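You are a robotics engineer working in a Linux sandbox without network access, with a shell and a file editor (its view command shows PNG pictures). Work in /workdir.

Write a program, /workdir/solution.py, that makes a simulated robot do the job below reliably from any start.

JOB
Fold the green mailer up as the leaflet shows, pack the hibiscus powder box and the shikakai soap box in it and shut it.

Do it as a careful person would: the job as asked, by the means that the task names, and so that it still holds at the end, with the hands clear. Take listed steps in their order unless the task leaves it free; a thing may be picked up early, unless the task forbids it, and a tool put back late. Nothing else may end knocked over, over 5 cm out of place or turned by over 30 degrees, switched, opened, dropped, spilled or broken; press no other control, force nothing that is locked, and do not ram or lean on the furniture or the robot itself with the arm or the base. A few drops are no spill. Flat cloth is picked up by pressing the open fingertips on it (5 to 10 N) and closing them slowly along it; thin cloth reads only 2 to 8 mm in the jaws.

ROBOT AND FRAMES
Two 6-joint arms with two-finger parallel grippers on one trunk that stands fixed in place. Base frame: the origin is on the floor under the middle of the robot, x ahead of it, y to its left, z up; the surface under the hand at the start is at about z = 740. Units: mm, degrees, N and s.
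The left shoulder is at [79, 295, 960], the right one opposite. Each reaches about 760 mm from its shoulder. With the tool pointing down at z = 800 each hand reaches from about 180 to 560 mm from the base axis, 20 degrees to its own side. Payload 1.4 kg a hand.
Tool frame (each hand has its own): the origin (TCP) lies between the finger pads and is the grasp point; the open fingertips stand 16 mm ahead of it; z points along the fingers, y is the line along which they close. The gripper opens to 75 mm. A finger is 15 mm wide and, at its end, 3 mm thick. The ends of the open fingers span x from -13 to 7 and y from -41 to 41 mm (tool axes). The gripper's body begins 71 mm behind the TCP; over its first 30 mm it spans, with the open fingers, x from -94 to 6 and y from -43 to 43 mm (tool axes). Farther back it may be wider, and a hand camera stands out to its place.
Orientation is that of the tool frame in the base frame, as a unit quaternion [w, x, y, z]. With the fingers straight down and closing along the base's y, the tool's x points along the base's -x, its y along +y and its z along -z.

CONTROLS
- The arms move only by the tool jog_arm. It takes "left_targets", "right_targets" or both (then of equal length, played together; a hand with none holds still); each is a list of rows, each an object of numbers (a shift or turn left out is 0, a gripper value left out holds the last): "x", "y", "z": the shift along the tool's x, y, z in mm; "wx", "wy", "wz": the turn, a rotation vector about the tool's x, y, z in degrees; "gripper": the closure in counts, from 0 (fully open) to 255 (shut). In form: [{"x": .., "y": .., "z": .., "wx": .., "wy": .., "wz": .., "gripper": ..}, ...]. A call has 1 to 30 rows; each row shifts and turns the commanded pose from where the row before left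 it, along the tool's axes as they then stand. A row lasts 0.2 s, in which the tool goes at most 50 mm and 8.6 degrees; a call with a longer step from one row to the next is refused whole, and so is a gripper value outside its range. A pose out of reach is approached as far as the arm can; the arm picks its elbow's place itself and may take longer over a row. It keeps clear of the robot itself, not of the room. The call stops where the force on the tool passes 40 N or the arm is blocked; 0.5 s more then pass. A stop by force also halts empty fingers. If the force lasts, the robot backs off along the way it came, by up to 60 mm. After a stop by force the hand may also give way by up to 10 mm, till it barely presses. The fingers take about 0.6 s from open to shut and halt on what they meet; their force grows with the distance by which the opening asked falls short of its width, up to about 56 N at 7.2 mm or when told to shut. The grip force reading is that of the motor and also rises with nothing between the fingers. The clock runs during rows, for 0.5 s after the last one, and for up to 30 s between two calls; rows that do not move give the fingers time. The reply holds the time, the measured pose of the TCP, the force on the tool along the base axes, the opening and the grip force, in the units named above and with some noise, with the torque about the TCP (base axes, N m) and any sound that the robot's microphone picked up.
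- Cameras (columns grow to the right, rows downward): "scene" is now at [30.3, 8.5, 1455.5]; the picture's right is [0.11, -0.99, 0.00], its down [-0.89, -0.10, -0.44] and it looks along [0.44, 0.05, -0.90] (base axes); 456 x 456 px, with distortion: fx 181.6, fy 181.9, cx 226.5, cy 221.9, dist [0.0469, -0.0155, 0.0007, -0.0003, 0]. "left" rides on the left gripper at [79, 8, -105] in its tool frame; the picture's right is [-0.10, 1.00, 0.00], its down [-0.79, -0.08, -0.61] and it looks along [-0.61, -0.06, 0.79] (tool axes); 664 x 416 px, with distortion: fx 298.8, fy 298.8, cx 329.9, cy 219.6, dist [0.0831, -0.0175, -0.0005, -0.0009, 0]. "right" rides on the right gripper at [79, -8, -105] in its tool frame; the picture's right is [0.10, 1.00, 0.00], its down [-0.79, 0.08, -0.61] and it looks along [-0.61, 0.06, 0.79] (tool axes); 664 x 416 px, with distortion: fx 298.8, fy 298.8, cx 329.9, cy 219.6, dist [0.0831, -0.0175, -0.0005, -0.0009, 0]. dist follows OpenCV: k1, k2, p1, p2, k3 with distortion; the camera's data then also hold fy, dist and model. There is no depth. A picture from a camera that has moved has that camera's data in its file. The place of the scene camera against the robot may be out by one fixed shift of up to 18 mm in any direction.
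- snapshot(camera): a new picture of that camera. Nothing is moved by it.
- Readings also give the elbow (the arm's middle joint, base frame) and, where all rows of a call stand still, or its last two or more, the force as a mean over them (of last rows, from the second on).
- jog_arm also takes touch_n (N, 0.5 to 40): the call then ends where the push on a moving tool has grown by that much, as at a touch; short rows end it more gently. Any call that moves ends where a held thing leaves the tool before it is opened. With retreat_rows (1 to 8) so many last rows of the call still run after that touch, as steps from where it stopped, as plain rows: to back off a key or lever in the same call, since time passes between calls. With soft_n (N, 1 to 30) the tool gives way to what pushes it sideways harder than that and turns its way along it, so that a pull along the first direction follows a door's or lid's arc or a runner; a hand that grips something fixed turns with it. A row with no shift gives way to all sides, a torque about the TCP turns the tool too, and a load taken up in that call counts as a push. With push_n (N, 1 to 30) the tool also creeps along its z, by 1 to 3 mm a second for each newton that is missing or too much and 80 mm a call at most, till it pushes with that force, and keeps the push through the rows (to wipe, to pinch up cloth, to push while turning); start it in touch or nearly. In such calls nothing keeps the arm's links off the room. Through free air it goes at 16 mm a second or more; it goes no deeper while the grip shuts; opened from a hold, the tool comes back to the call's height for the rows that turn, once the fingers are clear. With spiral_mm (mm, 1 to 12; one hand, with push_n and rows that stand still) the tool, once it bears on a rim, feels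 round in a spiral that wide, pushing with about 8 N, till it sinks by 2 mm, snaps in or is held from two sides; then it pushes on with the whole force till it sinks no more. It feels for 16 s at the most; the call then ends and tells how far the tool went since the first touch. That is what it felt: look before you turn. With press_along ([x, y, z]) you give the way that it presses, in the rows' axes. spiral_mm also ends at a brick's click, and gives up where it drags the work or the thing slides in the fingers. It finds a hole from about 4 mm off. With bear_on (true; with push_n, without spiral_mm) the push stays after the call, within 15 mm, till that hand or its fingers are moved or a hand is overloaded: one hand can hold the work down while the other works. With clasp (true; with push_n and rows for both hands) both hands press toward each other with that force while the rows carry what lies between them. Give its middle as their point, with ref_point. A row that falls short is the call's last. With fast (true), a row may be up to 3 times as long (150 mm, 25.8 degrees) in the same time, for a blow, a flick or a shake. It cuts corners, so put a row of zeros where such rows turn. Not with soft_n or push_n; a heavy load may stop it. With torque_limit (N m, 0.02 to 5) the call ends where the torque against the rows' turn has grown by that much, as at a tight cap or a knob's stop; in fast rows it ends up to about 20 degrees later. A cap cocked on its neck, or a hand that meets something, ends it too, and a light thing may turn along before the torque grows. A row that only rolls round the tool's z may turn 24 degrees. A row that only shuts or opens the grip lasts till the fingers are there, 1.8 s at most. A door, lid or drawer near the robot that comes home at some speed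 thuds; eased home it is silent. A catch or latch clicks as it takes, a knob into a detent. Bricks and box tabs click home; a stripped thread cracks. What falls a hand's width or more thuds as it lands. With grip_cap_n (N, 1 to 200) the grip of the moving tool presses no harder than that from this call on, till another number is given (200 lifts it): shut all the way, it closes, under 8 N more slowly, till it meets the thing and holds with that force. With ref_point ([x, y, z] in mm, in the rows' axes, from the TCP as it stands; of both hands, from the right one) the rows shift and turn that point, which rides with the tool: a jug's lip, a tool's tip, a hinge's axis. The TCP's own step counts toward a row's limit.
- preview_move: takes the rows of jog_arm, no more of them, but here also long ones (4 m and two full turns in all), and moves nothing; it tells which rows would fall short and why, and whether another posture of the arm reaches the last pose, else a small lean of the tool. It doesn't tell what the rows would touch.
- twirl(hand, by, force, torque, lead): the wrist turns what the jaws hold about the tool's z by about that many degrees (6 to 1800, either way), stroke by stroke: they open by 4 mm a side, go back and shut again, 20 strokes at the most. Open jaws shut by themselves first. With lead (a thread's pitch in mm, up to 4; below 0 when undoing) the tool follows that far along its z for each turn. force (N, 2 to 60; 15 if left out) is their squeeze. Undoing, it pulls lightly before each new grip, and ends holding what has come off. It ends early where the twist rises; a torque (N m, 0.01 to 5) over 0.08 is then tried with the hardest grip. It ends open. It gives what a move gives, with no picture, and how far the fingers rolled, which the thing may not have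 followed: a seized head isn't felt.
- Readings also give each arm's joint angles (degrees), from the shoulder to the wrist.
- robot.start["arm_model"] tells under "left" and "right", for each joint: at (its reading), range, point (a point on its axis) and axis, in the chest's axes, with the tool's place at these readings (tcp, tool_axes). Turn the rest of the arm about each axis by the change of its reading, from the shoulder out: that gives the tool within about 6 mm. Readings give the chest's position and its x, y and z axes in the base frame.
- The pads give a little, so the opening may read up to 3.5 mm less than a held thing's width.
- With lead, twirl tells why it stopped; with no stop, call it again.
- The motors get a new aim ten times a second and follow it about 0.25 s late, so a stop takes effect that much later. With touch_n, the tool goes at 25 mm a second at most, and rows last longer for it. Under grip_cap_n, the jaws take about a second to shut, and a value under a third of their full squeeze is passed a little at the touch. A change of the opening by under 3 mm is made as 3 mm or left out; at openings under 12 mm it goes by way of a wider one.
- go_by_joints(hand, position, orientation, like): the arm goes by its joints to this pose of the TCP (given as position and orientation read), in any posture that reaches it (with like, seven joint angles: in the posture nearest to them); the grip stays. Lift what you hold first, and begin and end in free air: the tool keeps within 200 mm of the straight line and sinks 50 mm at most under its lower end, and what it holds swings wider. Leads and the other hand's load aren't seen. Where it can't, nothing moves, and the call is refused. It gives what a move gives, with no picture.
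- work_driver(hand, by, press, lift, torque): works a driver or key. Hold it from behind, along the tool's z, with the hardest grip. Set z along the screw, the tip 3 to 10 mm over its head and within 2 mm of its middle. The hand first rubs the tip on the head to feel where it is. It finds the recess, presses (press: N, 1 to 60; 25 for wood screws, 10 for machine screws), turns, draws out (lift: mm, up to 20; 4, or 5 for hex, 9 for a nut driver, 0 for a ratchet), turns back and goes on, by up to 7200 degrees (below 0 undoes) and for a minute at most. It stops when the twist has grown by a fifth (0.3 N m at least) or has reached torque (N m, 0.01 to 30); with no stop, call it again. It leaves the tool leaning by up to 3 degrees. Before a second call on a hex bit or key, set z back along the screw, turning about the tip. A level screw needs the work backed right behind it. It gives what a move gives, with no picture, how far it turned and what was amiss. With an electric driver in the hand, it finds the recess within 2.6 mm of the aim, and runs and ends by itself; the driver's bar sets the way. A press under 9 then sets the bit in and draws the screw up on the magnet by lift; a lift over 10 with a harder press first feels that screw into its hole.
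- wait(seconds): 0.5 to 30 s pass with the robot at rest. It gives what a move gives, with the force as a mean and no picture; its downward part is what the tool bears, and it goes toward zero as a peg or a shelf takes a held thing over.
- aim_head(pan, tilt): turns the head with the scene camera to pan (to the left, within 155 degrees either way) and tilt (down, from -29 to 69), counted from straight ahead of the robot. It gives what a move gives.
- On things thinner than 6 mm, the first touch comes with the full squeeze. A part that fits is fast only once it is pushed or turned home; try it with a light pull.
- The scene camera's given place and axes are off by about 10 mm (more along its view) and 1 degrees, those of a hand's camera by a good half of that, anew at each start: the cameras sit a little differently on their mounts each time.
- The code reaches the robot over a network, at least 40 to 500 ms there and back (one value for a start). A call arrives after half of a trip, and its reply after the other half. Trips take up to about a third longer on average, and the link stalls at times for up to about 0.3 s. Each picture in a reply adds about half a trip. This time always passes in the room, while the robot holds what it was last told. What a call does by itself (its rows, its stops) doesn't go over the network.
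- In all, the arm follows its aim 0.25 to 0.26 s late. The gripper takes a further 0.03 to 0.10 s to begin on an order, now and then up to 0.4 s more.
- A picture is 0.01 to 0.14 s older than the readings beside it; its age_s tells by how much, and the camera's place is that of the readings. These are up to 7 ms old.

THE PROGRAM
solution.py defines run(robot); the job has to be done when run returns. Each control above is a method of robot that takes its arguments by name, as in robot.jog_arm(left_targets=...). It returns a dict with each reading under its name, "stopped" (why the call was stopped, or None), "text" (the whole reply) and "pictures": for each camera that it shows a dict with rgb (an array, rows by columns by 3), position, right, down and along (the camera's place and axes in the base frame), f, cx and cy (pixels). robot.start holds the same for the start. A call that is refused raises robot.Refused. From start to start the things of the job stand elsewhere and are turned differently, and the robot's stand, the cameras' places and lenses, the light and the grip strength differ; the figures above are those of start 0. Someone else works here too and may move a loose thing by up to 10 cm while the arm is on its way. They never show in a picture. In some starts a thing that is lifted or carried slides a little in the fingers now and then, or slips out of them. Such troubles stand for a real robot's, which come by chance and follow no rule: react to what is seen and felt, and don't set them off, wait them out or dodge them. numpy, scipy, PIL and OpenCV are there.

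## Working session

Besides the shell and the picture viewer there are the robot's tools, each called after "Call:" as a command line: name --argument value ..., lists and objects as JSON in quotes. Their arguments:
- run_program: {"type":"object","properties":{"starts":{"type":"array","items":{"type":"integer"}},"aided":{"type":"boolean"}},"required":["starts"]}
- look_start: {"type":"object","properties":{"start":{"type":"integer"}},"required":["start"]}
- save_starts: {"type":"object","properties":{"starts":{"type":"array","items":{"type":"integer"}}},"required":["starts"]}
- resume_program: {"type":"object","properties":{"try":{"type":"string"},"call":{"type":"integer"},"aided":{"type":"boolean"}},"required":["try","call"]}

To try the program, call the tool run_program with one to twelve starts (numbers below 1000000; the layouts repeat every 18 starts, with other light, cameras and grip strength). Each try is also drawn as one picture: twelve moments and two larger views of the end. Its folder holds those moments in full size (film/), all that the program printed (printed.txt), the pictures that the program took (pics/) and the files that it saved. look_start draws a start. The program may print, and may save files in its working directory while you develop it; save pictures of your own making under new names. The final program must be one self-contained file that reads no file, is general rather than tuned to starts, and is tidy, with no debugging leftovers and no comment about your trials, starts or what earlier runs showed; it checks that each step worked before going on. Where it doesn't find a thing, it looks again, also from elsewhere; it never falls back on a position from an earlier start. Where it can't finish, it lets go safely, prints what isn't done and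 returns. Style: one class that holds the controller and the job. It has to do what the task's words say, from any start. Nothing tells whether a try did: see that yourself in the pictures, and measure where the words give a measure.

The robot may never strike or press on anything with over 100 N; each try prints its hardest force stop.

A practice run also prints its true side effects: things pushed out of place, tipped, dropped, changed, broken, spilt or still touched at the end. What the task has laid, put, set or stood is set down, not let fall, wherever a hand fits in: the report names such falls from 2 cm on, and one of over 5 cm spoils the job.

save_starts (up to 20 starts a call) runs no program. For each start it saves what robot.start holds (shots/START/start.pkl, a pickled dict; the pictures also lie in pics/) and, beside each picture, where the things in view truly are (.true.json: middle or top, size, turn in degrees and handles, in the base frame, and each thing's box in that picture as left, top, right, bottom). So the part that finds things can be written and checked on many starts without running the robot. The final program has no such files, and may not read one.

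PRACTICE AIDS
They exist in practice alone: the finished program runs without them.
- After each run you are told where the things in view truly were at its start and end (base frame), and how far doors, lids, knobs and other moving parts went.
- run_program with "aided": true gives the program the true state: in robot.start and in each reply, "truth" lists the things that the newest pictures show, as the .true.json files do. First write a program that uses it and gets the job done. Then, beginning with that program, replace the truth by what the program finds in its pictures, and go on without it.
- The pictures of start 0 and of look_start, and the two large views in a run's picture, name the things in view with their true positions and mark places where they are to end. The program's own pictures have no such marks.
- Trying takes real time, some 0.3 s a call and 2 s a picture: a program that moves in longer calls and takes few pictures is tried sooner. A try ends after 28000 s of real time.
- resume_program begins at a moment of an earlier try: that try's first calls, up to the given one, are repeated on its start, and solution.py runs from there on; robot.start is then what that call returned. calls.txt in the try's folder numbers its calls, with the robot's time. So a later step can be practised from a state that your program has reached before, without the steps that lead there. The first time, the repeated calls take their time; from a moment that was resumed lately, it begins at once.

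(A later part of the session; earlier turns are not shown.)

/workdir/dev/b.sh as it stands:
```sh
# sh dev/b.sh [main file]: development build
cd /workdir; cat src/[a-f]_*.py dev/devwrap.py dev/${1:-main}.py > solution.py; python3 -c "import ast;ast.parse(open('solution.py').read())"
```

```bash
cd /workdir; head -c 29000 src/f_folding.py
```

```text
    # -------------------------------------------------------------------------------- folding

    def pry(self, name, hinge, out, length, tool, tilts, dwell):
        """Lifts a flat panel a little, so that a finger fits under it.

        One fingertip holds the card down just past the hinge, the other catches the panel's edge, and
        the hand tips over the first.
        """
        hand, axis, outer = self.worker, np.cross(out, Z), np.sign(tool[:, 1] @ out)
        hinge, wide = np.r_[hinge, CARD], length + 9

        def on(place, width, tilt=-2.5, force=0 * Z, share=0.33, **more):
            """The inner fingertip at a place; the outer one bears a share of the force."""
            return Way(place, spin(axis, tilt) @ tool, force, low_corner(tool, -outer * width / 2),
                       torque=np.cross(share * width * out, force), **more)

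        self.approach(hand, on(hinge + 50 * Z, wide, opening=wide))
        for shift in (0, -5, 5):
            place = hinge + shift * out
            self.move(hand, on(place + 9 * Z, wide, opening=wide), cap=200)
            self.settle(hand)
            self.move(hand, on(place - 4 * Z, wide), on(place, wide, force=-19 * Z), step=6)
            self.move(hand, *[on(place, length - 3, force=-19 * Z - out, opening=length - 5)] * 5, cap=22)
            self.grip(hand, length - 14, rows=4, cap=10)
            width = self.opening(hand, length - 3)
            if length - 12 < width < length + 1:
                break
            self.move(hand, on(place, width), on(place + 16 * Z, width), step=8)
        else:
            raise Setback('the edge of the card could not be caught')
        pivot = hinge + out * (length + 1.5 - width)
        for tilt in tilts:
            self.move(hand, on(pivot, width, tilt - 2.5, -17 * Z, 0, opening=length - 20, folds={name: tilt}), turn=2)
            if self.reading[hand + '_gripper_force'] < 2.5 and self.script is None:
                break
        else:
            self.dwell(dwell)
        self.grip(hand, FULL_OPENING, rows=2)
        tipped = spin(axis, tilt - 2.5)
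        self.move(hand, on(pivot + tipped @ (8 * Z + 3 * out), width, tilt - 2.5, folds={name: 10}),
                  on(pivot + tipped @ (25 * Z + 8 * out) + 20 * Z, width, tilt - 2.5))
        self.look(hand)

    def take_edge(self, name, hinge, out, length, tool, rise):
        """Pinches a panel that has risen by some degrees, with a tool that would stand upright at 90.

        A low one is first scooped up to 25 degrees. Gives its angle and the pinch's distance from the hinge.
        """
        hand, axis, hinge = self.worker, np.cross(out, Z), np.r_[hinge, CARD / 2]
        angle, depth = max(rise, 25), min(23, (length * cos_sin(rise)[1] - CARD) / cos_sin(25)[1])
        raised, tool = spin(axis, angle), spin(axis, angle - 90) @ tool
        point = low_corner(tool, -15 * np.sign(tool[:, 1] @ raised[:, 2]))
        if rise < 20:
            edge = hinge + out * length * cos_sin(rise)[0]
            self.approach(hand, Way(edge + 8 * out + 50 * Z, tool, point=point, opening=30),
                          Way(edge + 8 * out + 6 * Z, tool, point=point))
            self.move(hand, Way(edge + 8 * out, tool, -1.5 * Z, point),
                      Way(edge - out * (depth + 2), tool, -Z - out, point), step=6)
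        else:
            clear = hinge + spin(axis, rise) @ (out * (length + 12) - 11 * Z)
            self.approach(hand, Way(clear + 25 * (out + Z), tool, point=point, opening=30), Way(clear, tool, point=point))
        inside = hinge + raised @ out * (length - depth)
        self.move(hand, Way(inside - raised @ Z * CARD / 2, tool, point=point, folds={name: angle}), step=6)
        self.pinch(hand, Way(inside, tool, point=point * [1, 0, 1]))
        return angle, length - depth

    def raise_front(self):
        """Folds the front wall well past upright, so that it springs back to stand."""
        hand, hinge, tool = self.worker, np.array([22, -56.5, CARD / 2]), leaning(30)
        if self.fold('front') < 6:
            self.look(hand)
            self.pry('front', hinge[:2], -Y, 63, DOWN, (15, 27), 30)
            self.require(self.fold('front') > 6, 'the front wall did not lift')
        start, radius = self.take_edge('front', hinge[:2], -Y, 63, tool, self.fold('front'))

        def turned_to(angle, effort=0.0, opening=None, radius=radius + 3):
            place = hinge - spin(-X, angle) @ Y * radius
            force = -np.interp(angle, [100, 110], [6, 8]) * effort * Z
            return Way(place, spin(-X, angle - 90) @ tool, force, opening=opening, folds={'front': angle},
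                       torque=np.cross(hinge - place, force) - 260 * effort * X)

        for angles in np.array_split(np.linspace(start + 7, 147, 13), 3):
            self.move(hand, *[turned_to(angle, 1) for angle in angles], turn=4)
        self.check_card(hand)
        self.dwell(30)
        self.move(hand, *[turned_to(86 + 61 * share, share) for share in (0.75, 0.5, 0.25, 0)])
        self.move(hand, turned_to(86, opening=30), turned_to(86), turned_to(86), turned_to(86, radius=115))

    def raise_back(self):
        """Swings the lid, and with it the back wall, up by a wing while the helper holds the blank down."""
        hand, helper, out = self.worker, self.helper, np.array(cos_sin(-25))
        at, flat = np.array([136, 178]) - 16 * out, self.fold('back') < 30

        def scooping(depth, angle, off, opening=None):
            return astride('wingR', {'wingR': angle}, at + (16 - depth) * out, -25, 27 - angle, off, opening=opening)

        def swung(back, wing, azimuth, force=0, opening=None, away=0):
            way = astride('wingR', {'back': back, 'wingR': wing}, at + away * np.array(cos_sin(azimuth)), azimuth,
                          force=-force * Z, point=TIP / 2, opening=opening)
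            return way._replace(tool=astride('wingR', {'back': min(back, 78 + 0.4 * back), 'wingR': wing}, at, azimuth).tool)

        if flat:
            if self.fold('wingR') < 5:
                self.look(hand)
                self.pry('wingR', (82, 186), X, 54, leaning(30, 90), (15, 25, 31), 5)
                self.require(self.fold('wingR') > 5, 'the wing did not lift')
            self.hold_down((-45, 20), spin(X, 20) @ leaning(20) @ spin(Z, -10))
            self.look(hand)
            rise = self.fold('wingR')
            near = scooping(-10, rise, 6, 22)
            self.approach(hand, near._replace(place=near.place + 50 * Z), near)
            self.move(hand, scooping(9, rise, 7), step=6)
            self.move(hand, scooping(11, 27, 9), scooping(24, 27, 8), step=8)
            self.pinch(hand, scooping(24, 27, 0), cap=10)
            self.move(hand, swung(15, 27, -22), swung(30, 25, -10), swung(45, 22, 3), swung(60, 18, 15),
                      swung(75, 12, 25), swung(90, 5, 28, 1), swung(92, 5, 28, 5), step=14, turn=6)
            self.check_card(hand)
            self.lift_off(helper, 30)
            self.hold_down((-200, 0), leaning(35))
        else:
            self.hold_down((-200, 0), leaning(35))
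            folds = self.fold('back'), self.fold('wingR'), 28
            self.approach(hand, swung(*folds, opening=40, away=70), swung(*folds, away=45))
            self.move(hand, swung(*folds), step=10)
            self.pinch(hand, swung(*folds), cap=10)
        self.move(hand, swung(105, 0, 28, 4), swung(120, -5, 26, 4), swung(135, -10, 24, 4), swung(145, -10, 22, 4),
                  swung(156, -10, 22, 4), step=10, turn=6)
        self.check_card(hand)
        self.dwell(30)
        self.move(hand, swung(145, -10, 22, 3), swung(120, -5, 26, 2), swung(100, 0, 28), swung(86, 0, 28), step=14)
        self.move(hand, *[swung(84, 0, 28, opening=40)] * 2, swung(84, 0, 28, away=70), cap=200)
        self.lift_off(helper, 70)

    def hold_down(self, at, tool):
        place = np.r_[at, CARD]
        self.approach(self.helper, Way(place + 65 * Z, tool, opening=0), Way(place + 11 * Z, tool))
        self.move(self.helper, Way(place - 8 * Z, tool), Way(place, tool, -14 * Z), step=8)
        self.holding.add(self.helper)

    def hold_front(self, force):
        """The helper pins the mailer to the table by its front wall, leaning out of the worker's way."""
        self.take_front(self.helper, -42, leaning(42))
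        height = self.reached(self.helper)[2]
        self.move(self.helper, *[self.front_grip(-42, leaning(42), height, force=f) for f in (force / 2, force)], step=5)
        self.look(self.worker)

    def push_ear(self, wall):
        """Pushes an ear far in from behind with the shut fingers, so that it springs back square."""
        hand, name, back = self.worker, wall + ' earR', wall == 'back'

        def behind(angle, off=7, push=0.0, down=0.0, up=0, wall_angle=None):
            late = np.clip((angle - 50) / 65, 0, 1)
            folds = {wall: wall_angle or (86 - 6 * late if back else 89), name: angle}
            if back:
                at, tool = (131.9, 78.5 + 5 * late), along_side(33 + 30 * late, 23 + 21 * late)
            else:
                at, tool = (126.9, -96.5), along_side(33, 18 - 8 * late)
            return Way(on_card(name, folds, *at, -off) + up * np.array([0.5, 0, 1.2]), tool,
                       push * panel_frames(folds)[name][0][:, 2] - back * down * Z, opening=0, folds={name: angle})

        first = behind(0, 22, wall_angle=self.fold(wall))._replace(folds={})
        self.approach(hand, first._replace(place=first.place + [22, 0, 54]), first)
        self.move(hand, behind(0), behind(15, push=1.5), behind(30, push=1.5), step=8)
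        self.move(hand, *[behind(angle, push=1.5, down=angle / 120) for angle in (45, 60, 75, 90)], step=8, turn=4)
        self.move(hand, *[behind(angle, 5, 1.5, 1) for angle in (105, 120, 135, 150)], step=6, turn=4)
        self.dwell(20)
        self.move(hand, behind(130, push=1, down=1), behind(110, push=0.6, down=1), behind(90, push=0.3), behind(78),
                  behind(75, 16), behind(75, 16, up=50), step=12)
        self.expect({name: 88})

    def fold_ears(self):
        self.hold_front(15)
        for wall in ('back', 'front'):
            if self.fold(wall + ' earR') < EAR_IN:
                self.push_ear(wall)
        self.let_go(self.helper)

    def nudge_back(self):
        """Pushes the lid forward and lets it come back slowly, which leaves the back wall more upright."""
        def behind(angle, off=8, x=105, up=0):
            return Way(on_card('back', {'back': angle}, x, 186, -off) + up * Z, along_side(30, 10), opening=0)

        hand, start = self.worker, self.fold('back')
        self.fly(hand, behind(start, 30, 190, 20))
        self.move(hand, behind(start, 30))
        self.move(hand, behind(start), behind(88), behind(99), step=6)
        self.move(hand, behind(90), behind(83), behind(78), step=4)
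        self.move(hand, behind(78, 20), behind(78, 20, 190, 20))
        self.expect({'back': 84})

    def crease_side(self):
        """Takes a side by its free edge and folds its outer wall, which then stays half way up."""
        hand, rise = self.worker, self.fold('outerR') + self.fold('topR') + self.fold('innerR')
        _, radius = self.take_edge('innerR', (163.1, -5), X, 62.2, along_side(90, 30), rise)

        def bent(angles, force=0.0, opening=None, radius=radius):
            tool, folds = along_side(sum(angles), 30), side_angles(*angles)
            return Way(on_card('innerR', folds, 163.1 + radius, -5), tool, force * spin(-Y, sum(angles)) @ Z,
                       low_corner(tool), opening, folds=folds)

        most, rest = np.array([82, 4, 18]), np.array([40, 0, 5])
        self.move(hand, *[bent((outer, 5, 20), 1.5) for outer in (12, 30, 50, 70)], bent(most, 1.5), turn=4, step=12)
        self.check_card(hand)
        self.dwell(5)
        self.move(hand, *[bent(rest + (most - rest) * share, share) for share in (0.75, 0.5, 0.25, 0)], step=15)
        self.move(hand, bent(rest, opening=30), bent(rest), bent(rest), bent(rest, radius=78), step=10)
        self.look(hand)

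    def roll_side(self):
        """Pushes a side up and rolls it over the ears with one finger, till the jaws straddle the wall.

        A side that is already bent far over is pushed up by its outer wall instead.
        """
        hand, start = self.worker, (self.fold('outerR'), self.fold('topR'), self.fold('innerR'))

        def pushing(angles, tilt, opening, force=(0, 0), radius=40, off=0, panel='innerR'):
            tool, folds, finger = along_side(tilt, 28), side_angles(*angles), -1 if panel == 'innerR' else 1
            point = low_corner(tool, finger * np.sign(tool[0, 1]) * (opening / 2 + 1))
            return Way(on_card(panel, folds, PANELS[panel].hinge[0] + radius, 3, -CARD / 2 - off), tool,
                       np.array([force[0], 0, force[1]]), point, opening, folds=folds)

        def raising(outer, tilt, force=0, off=0):
            return pushing((outer, *start[1:]), tilt, 55, (-force, 0), 48, off, 'outerR')

        def tucking(top, inner):
            reach = 95.5 - on_card('innerR', side_angles(90, top, inner), 207.1, 0, -CARD / 2)[0]
            return pushing((90, top, inner), 90, reach, (0, -3), 44)

        if start[1] + start[2] < 60:
            near = pushing(start, 28, 20, off=22)
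            ways = [pushing(start, 28, 20), pushing(((start[0] + 90) / 2, 5, 18), 45, 40, (-1, 0)),
                    pushing((90, 10, 22), 60, 60, (-2, -1)), pushing((90, 35, 35), 75, 75, (-2, -3)),
                    pushing((90, 55, 45), 88, 75, (-1, -4))]
        else:
            near = raising(start[0], 33, off=18)
            ways = [raising(start[0], 33), raising((start[0] + 90) / 2, 42, 2), raising(90, 52, 4), raising(90, 80, 3)]
        self.approach(hand, near._replace(place=near.place + [25, 0, 40]), near)
        self.move(hand, *ways, step=9, turn=5)
        self.move(hand, *[tucking(*angles) for angles in ((65, 55), (72, 65), (78, 75)) for _ in range(3)], step=5)

    def on_wall(self, opening, height=26, force=0):
        tool = along_side(90, 28)
        return Way(np.array([90.6, 3, height]), tool, -force * Z, low_corner(tool), opening,
                   folds=side_angles(90, 82, 98))

    def seat_side(self):
        """Squeezes the double wall shut and strokes it down till both tabs have clicked."""
        hand, on_wall = self.worker, self.on_wall
        self.move(hand, *[on_wall(0)] * 8, cap=200)
        thickness = self.opening(hand, 8.7)
        self.require(6 < thickness < 12, 'the side wall is not in the jaws')
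        for stroke, squeeze in enumerate((1.9, 1.9, 2.8, 2.3)):
            self.move(hand, on_wall(14), on_wall(14, 42), on_wall(14), *[on_wall(thickness - squeeze)] * 5, step=10)
            start = self.reached(hand)[2]
            for force in (12, 19, 23, 26, 29):
                self.move(hand, *[on_wall(None, start, force)] * 2, step=3)
                if self.reached(hand)[2] < 14:
                    break
            self.move(hand, *[on_wall(None, self.reached(hand)[2] + 4)] * 2, step=6)
            if stroke and self.clicks >= 2:
                break
        self.move(hand, *[self.goal[hand]._replace(opening=26)] * 3, on_wall(26, 110))

    def fold_side(self):
        def rise():
            return self.fold('outerR') + self.fold('topR') + self.fold('innerR')

        self.hold_front(18)
        if self.fold('outerR') > STANDING:
            self.clicks = 2
            self.approach(self.worker, self.on_wall(26, 110), self.on_wall(26, 80))
            self.move(self.worker, self.on_wall(26), step=12)
        else:
            if self.fold('back') < 83:
                self.nudge_back()
            if self.fold('outerR') < 20:
                for _ in range(2):
                    if rise() < 6:
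                        self.pry('innerR', (163.1, 0), X, 62.2, leaning(26, 90), (15, 25, 33), 3)
                self.require(5 < rise() < 60, 'the side did not lift')
                self.crease_side()
                self.require(self.fold('outerR') > 20, 'the side did not stay up')
            if self.fold('back') < 83:
                self.nudge_back()
            self.clicks = 0
            self.roll_side()
        self.seat_side()
        if self.clicks >= 2:
            self.clicked.add('R' if self.flip > 0 else 'L')
        self.expect({'back': 89, 'back earR': 90, 'front earR': 90})
        self.let_go(self.helper)

    def locked(self, side):
        """A side that is not held by its tabs springs half way down again."""
        return side in self.clicked and self.angles['outer' + side] > STANDING

    def pack(self, name, slot):
        """Brings a box in under the standing lid and slides it to the back, out of the tuck flap's way."""
        hand = self.worker

        def at(height, y=3):
            return Way(np.array([slot, y, CARD + height]), leaning(PACKING_LEAN, 90), point=PAD_CENTRE)

        def deliver():
            self.approach(hand, at(130, y=-70), at(105, y=-15), at(90, y=-4))
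            self.set_down(hand, name, at, at(10, y=11)._replace(force=Y))
            self.move(hand, at(90, y=-4), at(130, y=-70), step=15)

        if self.script is not None:
            return deliver()
        for _ in range(3):
            self.locate_box(name)
            self.rest(self.helper)
            grips = self.box_grips(name, [hand], [PACKING_LEAN])
            if grips:
                self.transfer(name, grips[0], deliver)
                self.rest(hand)
                return self.spot_boxes(self.view('scene'))
            self.park(name, np.full_like(self.room.things, -100), [hand])
        raise Setback(f'the {name} cannot be gripped')

    def crease_flap(self, name, at, azimuth, most, effort):
        """Pinches a flap of the standing lid and bends it, so that it stays about half way in.

        effort gives the force and the torque for a place of the fingers.
        """
        hand, start, rest = self.worker, self.fold(name), 0.56 * most
        lid = {'back': self.fold('back'), 'lid': self.fold('lid')}

        def bent(angle, share=0.0, away=0, opening=None):
            way = astride(name, {**lid, name: angle}, at + away * np.array(cos_sin(azimuth)), azimuth, opening=opening)
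            force, torque = effort(way.place)
            return way._replace(force=share * force, torque=share * torque)

        self.approach(hand, bent(start, away=62, opening=36), bent(start, away=33))
        self.move(hand, bent(start), step=10)
        self.pinch(hand, bent(start))
        self.move(hand, bent(start + 15, 0.8), *[bent(angle, 1) for angle in np.linspace(start + 25, most, 8)], turn=4)
        self.check_card(hand)
        self.dwell(4)
        self.move(hand, bent((most + rest) / 2, 0.5), bent(rest), bent(rest, opening=36), bent(rest), bent(rest),
                  bent(rest, away=48), turn=5)
        self.look(hand)
        self.require(self.fold(name) > 25, 'a flap did not stay bent')

    def squeeze_flap(self, name, hinge, inward, edge, lean, torque):
        """Folds a half bent flap over with one finger while the other stands behind the lid.

        Stops at 150 degrees and gives the function that makes the ways for further angles.
        """
        hand, start = self.worker, self.fold(name)
        rotation, origin = panel_frames(self.mirrored(self.angles))['lid']
        cos_lean, sin_lean = cos_sin(lean)
        tool = rotation @ pointing(inward * cos_lean - edge * sin_lean,
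                                   (edge * cos_lean + inward * sin_lean) * (1 if name == 'tuck' else -1))

        def squeezed(angle, effort=0.0, gap=1, radius=44, away=0, opening=None):
            c, s = cos_sin(angle)
            height, depth = radius * s - CARD / 2 * c, -radius * c - CARD / 2 * s - 6 * sin_lean - away
            opening = opening or height + CARD / 2 + gap
            return Way(rotation @ (hinge + inward * depth + Z * (height - opening / 2)) + origin, tool,
                       rotation @ (inward * s + Z * max(c, 0)) * effort * torque / radius, opening=opening,
                       folds={name: angle})

        first = min(start, 85)
        self.approach(hand, squeezed(first, gap=10, away=45), squeezed(first, gap=10, away=16))
        self.move(hand, *[squeezed(angle, np.interp(angle, [start, start + 35], [0.1, 0.9]), 10)
                          for angle in np.linspace(first, 90, 5)], step=5)
        self.move(hand, squeezed(102, 1, 8), squeezed(114, 1, 5), squeezed(126, 1), step=4)
        self.move(hand, *[squeezed(138, 1)] * 2, *[squeezed(150, 1, radius=42)] * 2, step=4, cap=20)
        return squeezed

    def fold_wing(self):
        hand = self.worker
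        self.hold_front(15)
        if self.fold('wingR') < 35:
            self.crease_flap('wingR', np.array([114, 182]), 35, 102, lambda place: (0 * Z, -190 * Z))
        squeezed = self.squeeze_flap('wingR', np.array([82, 183, 0]), -X, Y, 25, 200)
        self.move(hand, *[squeezed(153, 1, radius=40)] * 4)
        self.dwell(25)
        self.move(hand, *[way for way in (squeezed(150, 0.8, radius=42), squeezed(135, 0.6), squeezed(125, 0.4, 4),
                                          squeezed(116, 0.3, opening=54)) for _ in range(2)], step=6, cap=200)
        self.move(hand, squeezed(100, opening=54), squeezed(80, opening=54), step=2)
        self.move(hand, squeezed(80, away=45, opening=54))
        self.expect({'wingR': 92})
        self.let_go(self.helper)

    def shut(self):
        """Folds the tuck flap flat, lowers the lid by it, and lets the flap spring in behind the front wall."""
        hand, helper, hinge, push = self.worker, self.helper, np.array([0, 57, 64.4]), 1.2 * Y - 3 * Z
        self.hold_front(15)
        if self.fold('tuck') < 30:
            self.crease_flap('tuck', np.array([57, 264.7]), 45, 76,
                             lambda place: (push, 215 * X + np.cross(([0, 57, 174] - place) * (Y + Z), push)))
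        flat = self.squeeze_flap('tuck', np.array([20, 229.3, 0]), -Y, X, 40, 215)(177, radius=40)._replace(opening=0)
        self.move(hand, *[flat] * 8, cap=200)
        self.require(2 < self.opening(hand, 2 * CARD) < 9, 'the tuck flap is not folded flat')
        self.holding.add(hand)
        self.let_go(helper)
        start = self.fold('lid')

        def lowered(angle, effort=0.0, opening=None, away=0, down=0, tuck=172):
            tool = spin(X, angle - start) @ flat.tool
            place = hinge + spin(X, angle - start) @ (flat.place - hinge - down * Y) - away * tool[:, 2]
            force = -6 * effort * Z
            return Way(place, tool, force, opening=opening, folds={'lid': angle, 'tuck': tuck},
                       torque=230 * effort * X + np.cross((hinge - place) * (Y + Z), force))

        def on_lid(angle, off=1.5, force=0):
            return Way(hinge + spin(X, angle) @ [-45, off, 75], spin(Y, -35) @ spin(X, 10) @ DOWN, -force * Z,
                       opening=0, folds={'lid': angle})

        self.rest(helper)
        self.move(hand, *[lowered(angle, 1) for angle in np.linspace(8, 66, 8)], turn=3)
        self.dwell(20)
        self.approach(helper, on_lid(66, 60), on_lid(66, 14))
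        self.move(helper, on_lid(66, 0, 3), step=4)
        self.move(hand, *[lowered(66, 0, 16, 0, 5, 160)] * 3, lowered(66, 0, 26, 0, 10, 145),
                  lowered(66, 0, None, 25, 10, 120), lowered(66, 0, None, 50, 10, 104),
                  lowered(66, 0, None, 55, -30, 98), step=8)
        self.move(helper, on_lid(75, 0, 3), on_lid(83, 0, 4), on_lid(90, 0, 6), *[on_lid(92, 0, 12)] * 2, step=4)
        self.dwell(30)
        self.move(helper, on_lid(90, 0, 3), on_lid(88), on_lid(80), step=2)
        self.move(helper, on_lid(80, 60))
        self.expect({'lid': 91})

    # ------------------------------------------------------------------------------- the job

    def stages(self):
        def folded(least, *names):
            return lambda: all(self.angles[name] >= least for name in names)

        def sided(action, flip):
            return Variant(flip, 'right' if flip > 0 else 'left', action)

        sides = (('right', 'R', 1), ('left', 'L', -1))
        return [
            Stage('the front wall is not up', folded(74, 'front'),
                  [Variant(flip, hand, self.raise_front) for flip, hand in product((1, -1), SIDE)]),
            Stage('the back wall is not up', folded(74, 'back'), [sided(self.raise_back, flip) for flip in (1, -1)]),
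            *[Stage(f'the {word} ears are not in', folded(EAR_IN, 'back ear' + side, 'front ear' + side),
                    [sided(self.fold_ears, flip)]) for word, side, flip in sides],
            *[Stage(f'the {word} side is not locked', partial(self.locked, side),
                    [sided(self.fold_side, flip)]) for word, side, flip in sides],
            *[Stage(f'the {name} is not packed', partial(self.packed.__contains__, name),
                    [Variant(1, hand, partial(self.pack, name, slot)) for hand in SIDE])
              for name, slot in zip(BOXES, (30, -32))],
            *[Stage(f'the {word} wing is not in', folded(83, 'wing' + side), [sided(self.fold_wing, flip)])
              for word, side, flip in sides],
            Stage('the lid is not shut', folded(86, 'lid'), [sided(self.shut, flip) for flip in (1, -1)])]

    def attempt(self, stage):
        """Tries a stage till a look shows it done."""
        trouble = 'it did not hold'
        for attempt in range(6):
            try:
                if attempt:
                    self.look()
                if stage.done():
                    return
                if attempt < 5:
                    self.flip, self.worker, action = self.prepare(stage)
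                    self.rest(self.helper)
                    action()
            except Setback as setback:
                trouble = str(setback)
                self.recover()
        raise Setback(trouble)

    def begin(self):
        self.survey()
        self.calibrate()
        self.foresee(self.stages())

    def do(self):
        left = self.stages()
        try:
            self.begin()
            while left:
                self.later_zones.pop(left[0].title, None)
                self.attempt(left[0])
                left.pop(0)
        except Setback as setback:
            print(f'Not finished ({setback}):', '; '.join(stage.title for stage in left))
        self.recover()
```

```bash
cd /workdir; sh dev/b.sh; cat dev/s.sh; cat src/b_vision.py
```

```text
# sh dev/s.sh run_startK [from] [to]: summary ; with F=1 all lines
cd /workdir; awk -v a=${2:-0} -v b=${3:-99999} '$1>=a && $1<=b || !($1 ~ /^[0-9]+$/)' runs/$1/trace.txt | { [ -n "$F" ] && cat || grep -v '^[0-9]* [lr] n'; } | grep -v "TEXT stops so far: [0-9]*\(, the hardest at [0-9]* N\)\?$" | sed -e 's/ oR=90 tR=82 iR=98 beR=90 feR=90/ [R]/; s/ oL=90 tL=82 iL=98 beL=90 feL=90/ [L]/; s/front=/f=/; s/back=/b=/' | cut -c1-${W:-170}


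# ----------------------------------------------------------------------------------- vision

# A picture without distortion. red and yellow are log(R/G) and log(G/B) less those of the table's
# wood, which makes them independent of light and colour cast; hidden marks the robot's own parts.
View = namedtuple('View', 'axes place focal centre wood red yellow hidden')
Edges = namedtuple('Edges', 'panel point normal pixel expected')
Fit = namedtuple('Fit', 'share pose angles views edges')
USUAL_WOOD, GREEN, GREEN_BELOW = np.array([0.22, 0.33]), np.array([-0.62, -0.01]), -0.42
BOXES = {'hibiscus powder box': np.array([90, 52, 19.0]), 'shikakai soap box': np.array([78, 48, 19.0])}


def make_view(picture, axes, place, arms, wood):
    """arms: the ball centres of each arm; wood: its colour, unless the card in sight tells better."""
    focal, centre = np.array([picture['f'], picture['fy']]), np.array([picture['cx'], picture['cy']])
    matrix = np.array([[focal[0], 0, centre[0]], [0, focal[1], centre[1]], [0, 0, 1]])
    height, width = picture['rgb'].shape[:2]
    maps = cv2.initUndistortRectifyMap(matrix, np.array(picture['dist'], float), None, matrix,
                                       (width, height), cv2.CV_32FC1)
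    image = cv2.remap(picture['rgb'], *maps, cv2.INTER_CUBIC, borderMode=cv2.BORDER_REPLICATE)
    image = cv2.GaussianBlur(image.astype(np.float32), (0, 0), 0.6) + 4
    colour = np.log(image[..., :2] / image[..., 1:])
    card = cv2.erode(np.uint8(np.all(abs(colour - wood - GREEN) < 0.2, -1)), np.ones((5, 5))) > 0
    if card.sum() > 1000:
        wood = np.median(colour[card], 0) - GREEN
    hidden = np.uint8((maps[0] < 1) | (maps[0] > width - 2) | (maps[1] < 1) | (maps[1] > height - 2))
    view = View(axes, place, focal, centre, wood, *cv2.split(colour - np.float32(wood)), hidden)
    for balls in arms:
        draw_arm(view, balls)
    return view


def draw_arm(view, balls):
    """Marks what an arm hides: its parts are the hulls of runs of its balls."""
    depth = (balls - view.place) @ view.axes[:, 2]
    ring = np.stack(cos_sin(np.arange(0, 360, 30)), -1)
    radii = view.focal[0] * (RADII + 3) / np.maximum(depth, 1)
    rims = project(view, balls)[:, None] + ring * radii[:, None, None]
    for first, last in ((0, 6), (6, 10), (10, 16), (16, 19), (19, 23), (24, 37), (37, 50)):
        ahead = rims[first:last][depth[first:last] > RADII[first:last] + 15]
        if len(ahead):
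            cv2.fillConvexPoly(view.hidden, cv2.convexHull(np.int32(ahead.reshape(-1, 2))), 1)


def project(view, points):
    local = (points - view.place) @ view.axes
    return local[..., :2] / np.maximum(local[..., 2:], 1) * view.focal + view.centre


def sight_lines(view, pixels):
    flat = (pixels - view.centre) / view.focal
    return np.concatenate([flat, np.ones_like(flat[..., :1])], -1) @ view.axes.T


def at_pixels(image, pixels, outside):
    """The nearest pixels' values."""
    u, v = np.moveaxis(np.round(pixels).astype(int), -1, 0)
    inside = (u >= 0) & (u < image.shape[1]) & (v >= 0) & (v < image.shape[0])
    return np.where(inside, image[v * inside, u * inside], outside)


def is_green(view):
    return (view.red < GREEN_BELOW) & (view.yellow > -0.2)


def is_wood(view):
    return (abs(view.red) < 0.08) & (abs(view.yellow) < 0.11)


def is_box(view, name):
    pink = view.yellow < -0.3
    return (view.red > 0.075) & (pink if name.startswith('hibiscus') else view.yellow > -0.08)


def first_panel(origin, directions, frames):
    """Number of the first panel that each line of sight meets, or -1."""
    nearest, number = np.full(directions.shape[:-1], np.inf), np.full(directions.shape[:-1], -1)
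    for index, (rotation, shift) in enumerate(frames.values()):
        start, along = (origin - shift) @ rotation, directions @ rotation
        reach = (np.sign(start[2]) * CARD / 2 - start[2]) / (along[..., 2] + 1e-9)
        hit = (reach > 0) & (reach < nearest) & (panel_at(start + reach[..., None] * along) == index)
        nearest, number = np.where(hit, reach, nearest), np.where(hit, index, number)
    return number


def search_pose(views, pose, angles, reach, turn):
    """The pose near a guess at which the mailer covers most green and least wood."""
    points = face_points(angles)
    scores = [(1.0 * is_green(view) - 0.7 * is_wood(view)) * (view.hidden == 0) for view in views]
    for step in (20, 7, 2.5):
        shifts = np.arange(-(reach // step), reach // step + 1) * step
        turns = np.arange(-(turn * 2.5 // step), turn * 2.5 // step + 1) * step / 2.5
        poses = pose + np.stack(np.meshgrid(shifts, shifts, turns), -1).reshape(-1, 3)
        total = np.zeros(len(poses))
        for view, score in zip(views, scores):
            blur = 0.3 * step * view.focal[0] / norm(view.place - on_table(pose)[1])
            score = cv2.GaussianBlur(score, (0, 0), max(blur, 0.5))
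            for part in np.array_split(np.arange(len(poses)), len(poses) // 2000 + 1):
                yaw, centre = on_table(poses[part])
                pixels = project(view, points @ np.swapaxes(yaw, 1, 2) + centre[:, None])
                total[part] += at_pixels(score, pixels, 0).sum(1)
        pose, reach, turn = poses[np.argmax(total)], 1.3 * step, 0.52 * step
    return pose


def find_edges(view, frames, reach, chosen=slice(None)):
    """Looks for the mailer's edges within reach (pixels) of where the frames put them.

    Against the room an edge is a step from green; against more card only a cut edge shows, as a
    brown line. Gives those found, and how many were expected.
    """
    panel, place, outward = EDGE_PANEL[chosen], EDGE_PLACE[chosen], EDGE_NORMAL[chosen]
    rotations, origins = stacked(frames, panel)
    middle, outward, face = turned(rotations, place) + origins, turned(rotations, outward), rotations[..., 2]
    facing = ((view.place - middle) * face).sum(-1)
    rim = middle + face * np.sign(facing)[:, None] * CARD / 2
    pixel = project(view, rim)
    normal = unit(project(view, rim + np.cross(outward, face)) - pixel) @ [[0, -1], [1, 0]]
    normal *= np.sign(((project(view, rim + outward) - pixel) * normal).sum(-1))[:, None]
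    cut_width = ((project(view, 2 * middle - rim) - pixel) * normal).sum(-1)
    probes = pixel + normal * np.array([-2.5 + 0 * facing, np.maximum(cut_width, 0) + 3])[..., None]
    inside, outside = first_panel(view.place, sight_lines(view, probes), frames)
    line = (outside >= 0) & EDGE_CUT[chosen] & (cut_width > 0.7)
    usable = ((inside == panel) & ((outside < 0) | line) & ((rim - view.place) @ view.axes[:, 2] > 60)
              & (at_pixels(view.hidden, probes, 1).sum(0) == 0))
    panel, place, pixel, normal, line, cut_width, facing = (
        a[usable] for a in (panel, place, pixel, normal, line, cut_width, facing))
    pixel = pixel + normal * (line * cut_width / 2)[:, None]
    offsets = np.arange(-reach - 4, reach + 4.1, 0.5)
    path = pixel[:, None] + normal[:, None] * offsets[:, None]
    red = map_coordinates(view.red, [path[..., 1], path[..., 0]], order=1, mode='nearest')
    before, here, after = red[:, 2:-14], red[:, 8:-8], red[:, 14:-2]
    step = (np.minimum(after, -0.1) - before) * (before < GREEN_BELOW - 0.06) * (after > GREEN_BELOW + 0.06)
    ridge = (here - np.maximum(red[:, :-16], red[:, 16:])) * (red[:, :-16] < GREEN_BELOW)
    sharp = red[:, 10:-6] - red[:, 6:-10]
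    strength = np.where(line[:, None], ridge, np.where(step > 0.2, sharp, 0))
    best = np.argmax(strength * (1 - 0.4 * abs(offsets[8:-8]) / reach), 1)
    rows = np.arange(len(best))
    window = red[rows[:, None], best[:, None] + np.arange(4, 13)]
    low, high = window.min(1, keepdims=True), window.max(1, keepdims=True)
    level = (window - low) / (high - low + 1e-6)
    fine = np.where(line, (level**2 @ np.arange(-2, 2.1, 0.5)) / ((level**2).sum(1) + 1e-6),
                    0.5 * (4.5 - level.sum(1)))
    found = pixel + normal * (offsets[best + 8] + fine)[:, None]
    seen = (strength[rows, best] > 0.09) & (at_pixels(view.hidden, found + 3 * normal, 1) == 0)
    point = place + Z * (~line * np.sign(facing) * CARD / 2)[:, None]
    return Edges(panel[seen], point[seen], normal[seen], found[seen], len(seen))


def edge_errors(view, frames, edges):
    rotations, origins = stacked(frames, edges.panel)
    return ((project(view, turned(rotations, edges.point) + origins) - edges.pixel) * edges.normal).sum(-1)


def nudged(view, error):
    """The view with its camera shifted and turned a little."""
    return view._replace(place=view.place + error[:3], axes=from_vector(error[3:]) @ view.axes)


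def carried_by(name):
    """A panel and all that hang on it."""
    names = [name]
    for other in FOLDS:
        if PANELS[other].parent in names:
            names.append(other)
    return names


def covered_green(view, frames):
    """The area (square mm) of green that the mailer covers in a view, less that of anything else."""
    mask = np.zeros(view.red.shape, np.uint8)
    for name, (rotation, origin) in frames.items():
        outline = PANELS[name].outline @ rotation[:, :2].T + origin
        if np.all((outline - view.place) @ view.axes[:, 2] > 20):
            cv2.fillPoly(mask, [np.int32(project(view, outline) * 8)], 1, shift=3)
    red = view.red[::3, ::3][(mask > view.hidden)[::3, ::3]]
    pixel = 3 * norm(frames['base'][1] - view.place) / view.focal[0]
    return (np.sum(red < GREEN_BELOW) - np.sum(red > GREEN_BELOW + 0.1)) * pixel**2


def scan_folds(views, pose, angles, names, candidates):
    """The angles of a chain of folds that explain the pictures best; they are kept unless clearly beaten."""
    chosen = np.isin(EDGE_PANEL, [list(PANELS).index(name) for name in carried_by(names[0])])
    candidates = np.r_[[[angles[name] for name in names]], candidates]
    scores = -0.08 * norm(candidates - candidates[0])
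    scores[0] += 4
    for i, candidate in enumerate(candidates):
        frames = placed_frames(pose, {**angles, **dict(zip(names, candidate))})
        for view in views:
            edges = find_edges(view, frames, 3, chosen)
            support = np.exp(-np.square(edge_errors(view, frames, edges) / 2.5)).sum()
            scores[i] += support - 0.3 * edges.expected + covered_green(view, frames) / 120
    return {**angles, **dict(zip(names, candidates[np.argmax(scores)]))}


def fit_mailer(views, doubts, pose, angles, spreads, reaches=(9, 5, 3, 2)):
    """Fits pose and folds to the edges in several views.

    doubts: how far each camera may be off (mm, degrees); spreads: how far each free fold may be.
    The fit's share is the part of the expected edges that was found.
    """
    free = list(spreads)
    scale = np.r_[15, 15, 6, list(spreads.values()), np.repeat(doubts, 3)]
    first_view = 3 + len(free)

    def state(x):
        x = x * scale
        folds = {**angles, **{name: angles[name] + change for name, change in zip(free, x[3:])}}
        return pose + x[:3], folds, [nudged(v, e) for v, e in zip(views, x[first_view:].reshape(-1, 6))]

    def errors(x):
        where, folds, cameras = state(x)
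        frames = placed_frames(where, folds)
        return np.concatenate([edge_errors(v, frames, e) for v, e in zip(cameras, edges)])

    x = np.zeros(len(scale))
    for reach in reaches:
        where, folds, cameras = state(x)
        edges = [find_edges(view, placed_frames(where, folds), reach) for view in cameras]
        error = errors(x)
        slope = np.stack([(errors(x + 0.02 * e) - error) / 0.02 for e in np.eye(len(x))], -1)
        change = np.zeros(len(x))
        for tolerance in np.geomspace(reach, max(0.7, reach / 4), 5):
            weight = 0.7 / (1 + np.square((error + slope @ change) / tolerance))**2
            weight /= max(1, tolerance**2)
            change = -np.linalg.solve(slope.T @ (slope * weight[:, None]) + np.eye(len(x)),
                                      slope.T @ (weight * error) + x)
        x = x + change
    where, folds, cameras = state(x)
    frames = placed_frames(where, folds)
    close = [abs(edge_errors(view, frames, e)) < 1.5 for view, e in zip(cameras, edges)]
    edges = [Edges(*(a[keep] for a in e[:4]), e.expected) for e, keep in zip(edges, close)]
    share = sum(len(e.panel) for e in edges) / (sum(e.expected for e in edges) + 10)
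    return Fit(share, where, folds, cameras, edges)


FINGER_END = np.array([5.5, 38.6, 16.0])


def find_fingertips(view, hand):
    """The open fingertips that a hand's camera sees against the green card: (tool point, pixel)."""
    camera, tips = view._replace(axes=CAMERA_AXES[hand], place=CAMERA_PLACE[hand]), []
    for side in (1, -1):
        end, root = project(camera, np.array([FINGER_END, [-8, 43, -30]]) * [1, side, 1])
        corner = np.int32(end) - [70, 45]
        red = cv2.resize(view.red[corner[1]:corner[1] + 150, corner[0]:corner[0] + 140], None, fx=4, fy=4)
        u, v = np.clip(np.int32(root - corner) * 4, 25, [534, 574])
        grey = np.median(red[v - 24:v + 25, u - 24:u + 25])
        finger = np.uint8((red > (grey - 0.64) / 2) & (red < grey / 2))
        finger = cv2.morphologyEx(finger, cv2.MORPH_OPEN, cv2.getStructuringElement(cv2.MORPH_ELLIPSE, (15, 15)))
        labels = cv2.connectedComponents(finger)[1]
        cells = np.argwhere(labels == labels[v, u])[:, ::-1]
        along = unit(end - root)
        height = cells @ along
        top = cells[height > height.max() - 8].mean(0)
        top += along * (height.max() - top @ along)
        around = np.int32(top + 28 * np.array([along @ spin(Z, a)[:2, :2] for a in range(-90, 91, 15)]))
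        if (labels[v, u] and 110 < np.sum(height > height.max() - 60) / 16 < 260
                and np.all(at_pixels(red, around, 0) < GREEN_BELOW - 0.08)):
            tips.append((FINGER_END * [1, side, 1], (top - 1.5) / 4 + corner))
    return tips


def box_corners(name, pose):
    yaw, centre = on_table(pose)
    signs = np.array([(x, y, z) for x in (-0.5, 0.5) for y in (-0.5, 0.5) for z in (0, 1)])
    return (signs * BOXES[name]) @ yaw.T + centre


def find_box(view, name, allowed):
    """A box's pose from the hull of its colour, and the hull's misfit in mm; None if not in sight.

    allowed tells of points on the table whether the box can be there.
    """
    mask = cv2.morphologyEx(np.uint8(is_box(view, name)), cv2.MORPH_CLOSE, np.ones((3, 3)))
    mask = cv2.morphologyEx(mask, cv2.MORPH_OPEN, np.ones((2, 2)) if view.focal[0] < 250 else np.ones((3, 3)))
    directions = np.stack(cos_sin(np.arange(0, 360, 6)))
    fits = []
    for contour in cv2.findContours(mask, cv2.RETR_EXTERNAL, cv2.CHAIN_APPROX_NONE)[0]:
        pixels = contour[:, 0].astype(float)
        ray = sight_lines(view, pixels.mean(0))
        depth = (TABLE + 10 - view.place[2]) / min(ray[2], -0.05)
        middle, size = view.place + depth * ray, depth / view.focal[0]
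        if not 1500 < cv2.contourArea(cv2.convexHull(contour)) * size**2 < 16000 or not allowed(middle):
            continue
        extent = (pixels @ directions).max(0)

        def misfit(x):
            return ((project(view, box_corners(name, x[:3])) @ directions).max(0) + x[3] - extent) * size

        fit = min((least_squares(misfit, np.r_[middle[:2], yaw, 0], loss='soft_l1', max_nfev=15,
                                 bounds=([-np.inf] * 3 + [-1.5], [np.inf] * 3 + [0.7]))
                   for yaw in (0, 60, 120)), key=lambda result: result.cost)
        fits.append((np.sqrt(np.mean(fit.fun**2)), *fit.x[:3]))
    return (np.array(min(fits)[1:]), min(fits)[0]) if fits else None


def solve_arm_errors(errors, pose, sightings, fingertips):
    """Both arms' errors and the flat blank's pose, from its edges and the fingertips in pictures.

    sightings: (hand, joint readings, view, edges); fingertips: (hand, view, tool point, pixel).
    Also gives each sighting's median misfit in pixels.
    """
    gravity = [gravity_torques(hand, q) for hand, q, _, _ in sightings]

    def state(x):
        return pose + x[:3] * [20, 20, 3], {hand: ERROR_MEAN + ERROR_SPREAD * part
                                            for hand, part in zip(SIDE, x[3:].reshape(2, -1))}

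    def edge_misfits(x):
        where, arms = state(x)
        frames, misfits = placed_frames(where, {}), []
        for (hand, q, view, edges), torques in zip(sightings, gravity):
            axes, place = camera_pose(hand, arms[hand], q, torques)
            misfits.append(edge_errors(view._replace(axes=axes, place=place), frames, edges))
        return misfits

    def misfits(x):
        mounts = {hand: camera_mount(hand, arm) for hand, arm in state(x)[1].items()}
        tips = [2 * (project(view._replace(axes=mounts[hand][0], place=mounts[hand][1]), point) - pixel)
                for hand, view, point, pixel in fingertips]
        return np.concatenate([x] + tips + [e * np.sqrt(12 / len(e)) for e in edge_misfits(x)])

    start = np.concatenate([np.zeros(3)] + [(errors[hand] - ERROR_MEAN) / ERROR_SPREAD for hand in SIDE])
    x = least_squares(misfits, start, loss='soft_l1', f_scale=2, max_nfev=15).x
    return *state(x), [np.median(abs(e)) for e in edge_misfits(x)]


# ------------------------------------------------------------------------------------- room

CELL, MAP_CORNER = 5.0, np.array([-200.0, -900.0])
MAP_POINTS = np.dstack([np.mgrid[-200:1100:CELL, -900:700:CELL].transpose(1, 2, 0), np.full((260, 320), TABLE)])
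# Maps of distances: to whatever stands on the table, to the room's bounds, in from the table's edge.
Room = namedtuple('Room', 'things bounds support')


def on_map(field, points):
    cells = np.clip(np.round((points[..., :2] - MAP_CORNER) / CELL), 0, np.array(field.shape) - 1)
    return field[cells[..., 0].astype(int), cells[..., 1].astype(int)]


def depth_inside(mask):
    """Distance of each cell from the mask's border; negative outside."""
    return CELL * (distance_transform_edt(mask) - distance_transform_edt(~mask))


def hull_of(mask):
    corners = cv2.convexHull(np.int32(np.argwhere(mask)[:, ::-1]))
    return cv2.fillConvexPoly(np.zeros(mask.shape, np.uint8), corners, 1) > 0


def discs(points, radii):
    """A mask on the map with a disc round each point."""
    mask = np.zeros(MAP_POINTS.shape[:2], np.uint8)
    for cell, radius in zip((points[:, :2] - MAP_CORNER) / CELL, np.broadcast_to(radii, len(points))):
        cv2.circle(mask, (round(cell[1]), round(cell[0])), round(radius / CELL), 1, -1)
    return mask > 0


def map_room(scene, close_views, mailer, boxes):
    """Free is the table's top round the mailer where it shows bare, and the air from there to the robot."""
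    def bare(view, farthest):
        colour = is_wood(view) | is_green(view) | (view.red > 0.075)
        near = (norm(MAP_POINTS - view.place) < farthest) & ((MAP_POINTS - view.place) @ view.axes[:, 2] > 50)
        return near & at_pixels(colour & (view.hidden == 0), project(view, MAP_POINTS), False)

    def patch(mask):
        mask = cv2.morphologyEx(np.uint8(mask), cv2.MORPH_CLOSE, np.ones((3, 3))) | known
        labels = cv2.connectedComponents(cv2.morphologyEx(mask, cv2.MORPH_OPEN, np.ones((9, 9))))[1]
        return cv2.morphologyEx(np.uint8(labels == on_map(labels, mailer)), cv2.MORPH_CLOSE, np.ones((9, 9))) > 0

    known = np.uint8(discs(np.array([mailer, *boxes]), 45))
    seen = bare(scene, 2000)
    top = hull_of(patch(seen))
    free = patch(np.any([seen] + [bare(view, 2 * (view.place[2] - TABLE)) for view in close_views], 0))
    robot = np.all(abs(MAP_POINTS[..., :2]) <= TRUNK_OUTLINE, -1)
    bounds = hull_of(top | free | robot)
    before = hull_of(top | robot) & ~top
    open_air = cv2.morphologyEx(np.uint8(free | before), cv2.MORPH_CLOSE, np.ones((7, 7))) > 0
    return Room(depth_inside(open_air), depth_inside(bounds), depth_inside(top))
```

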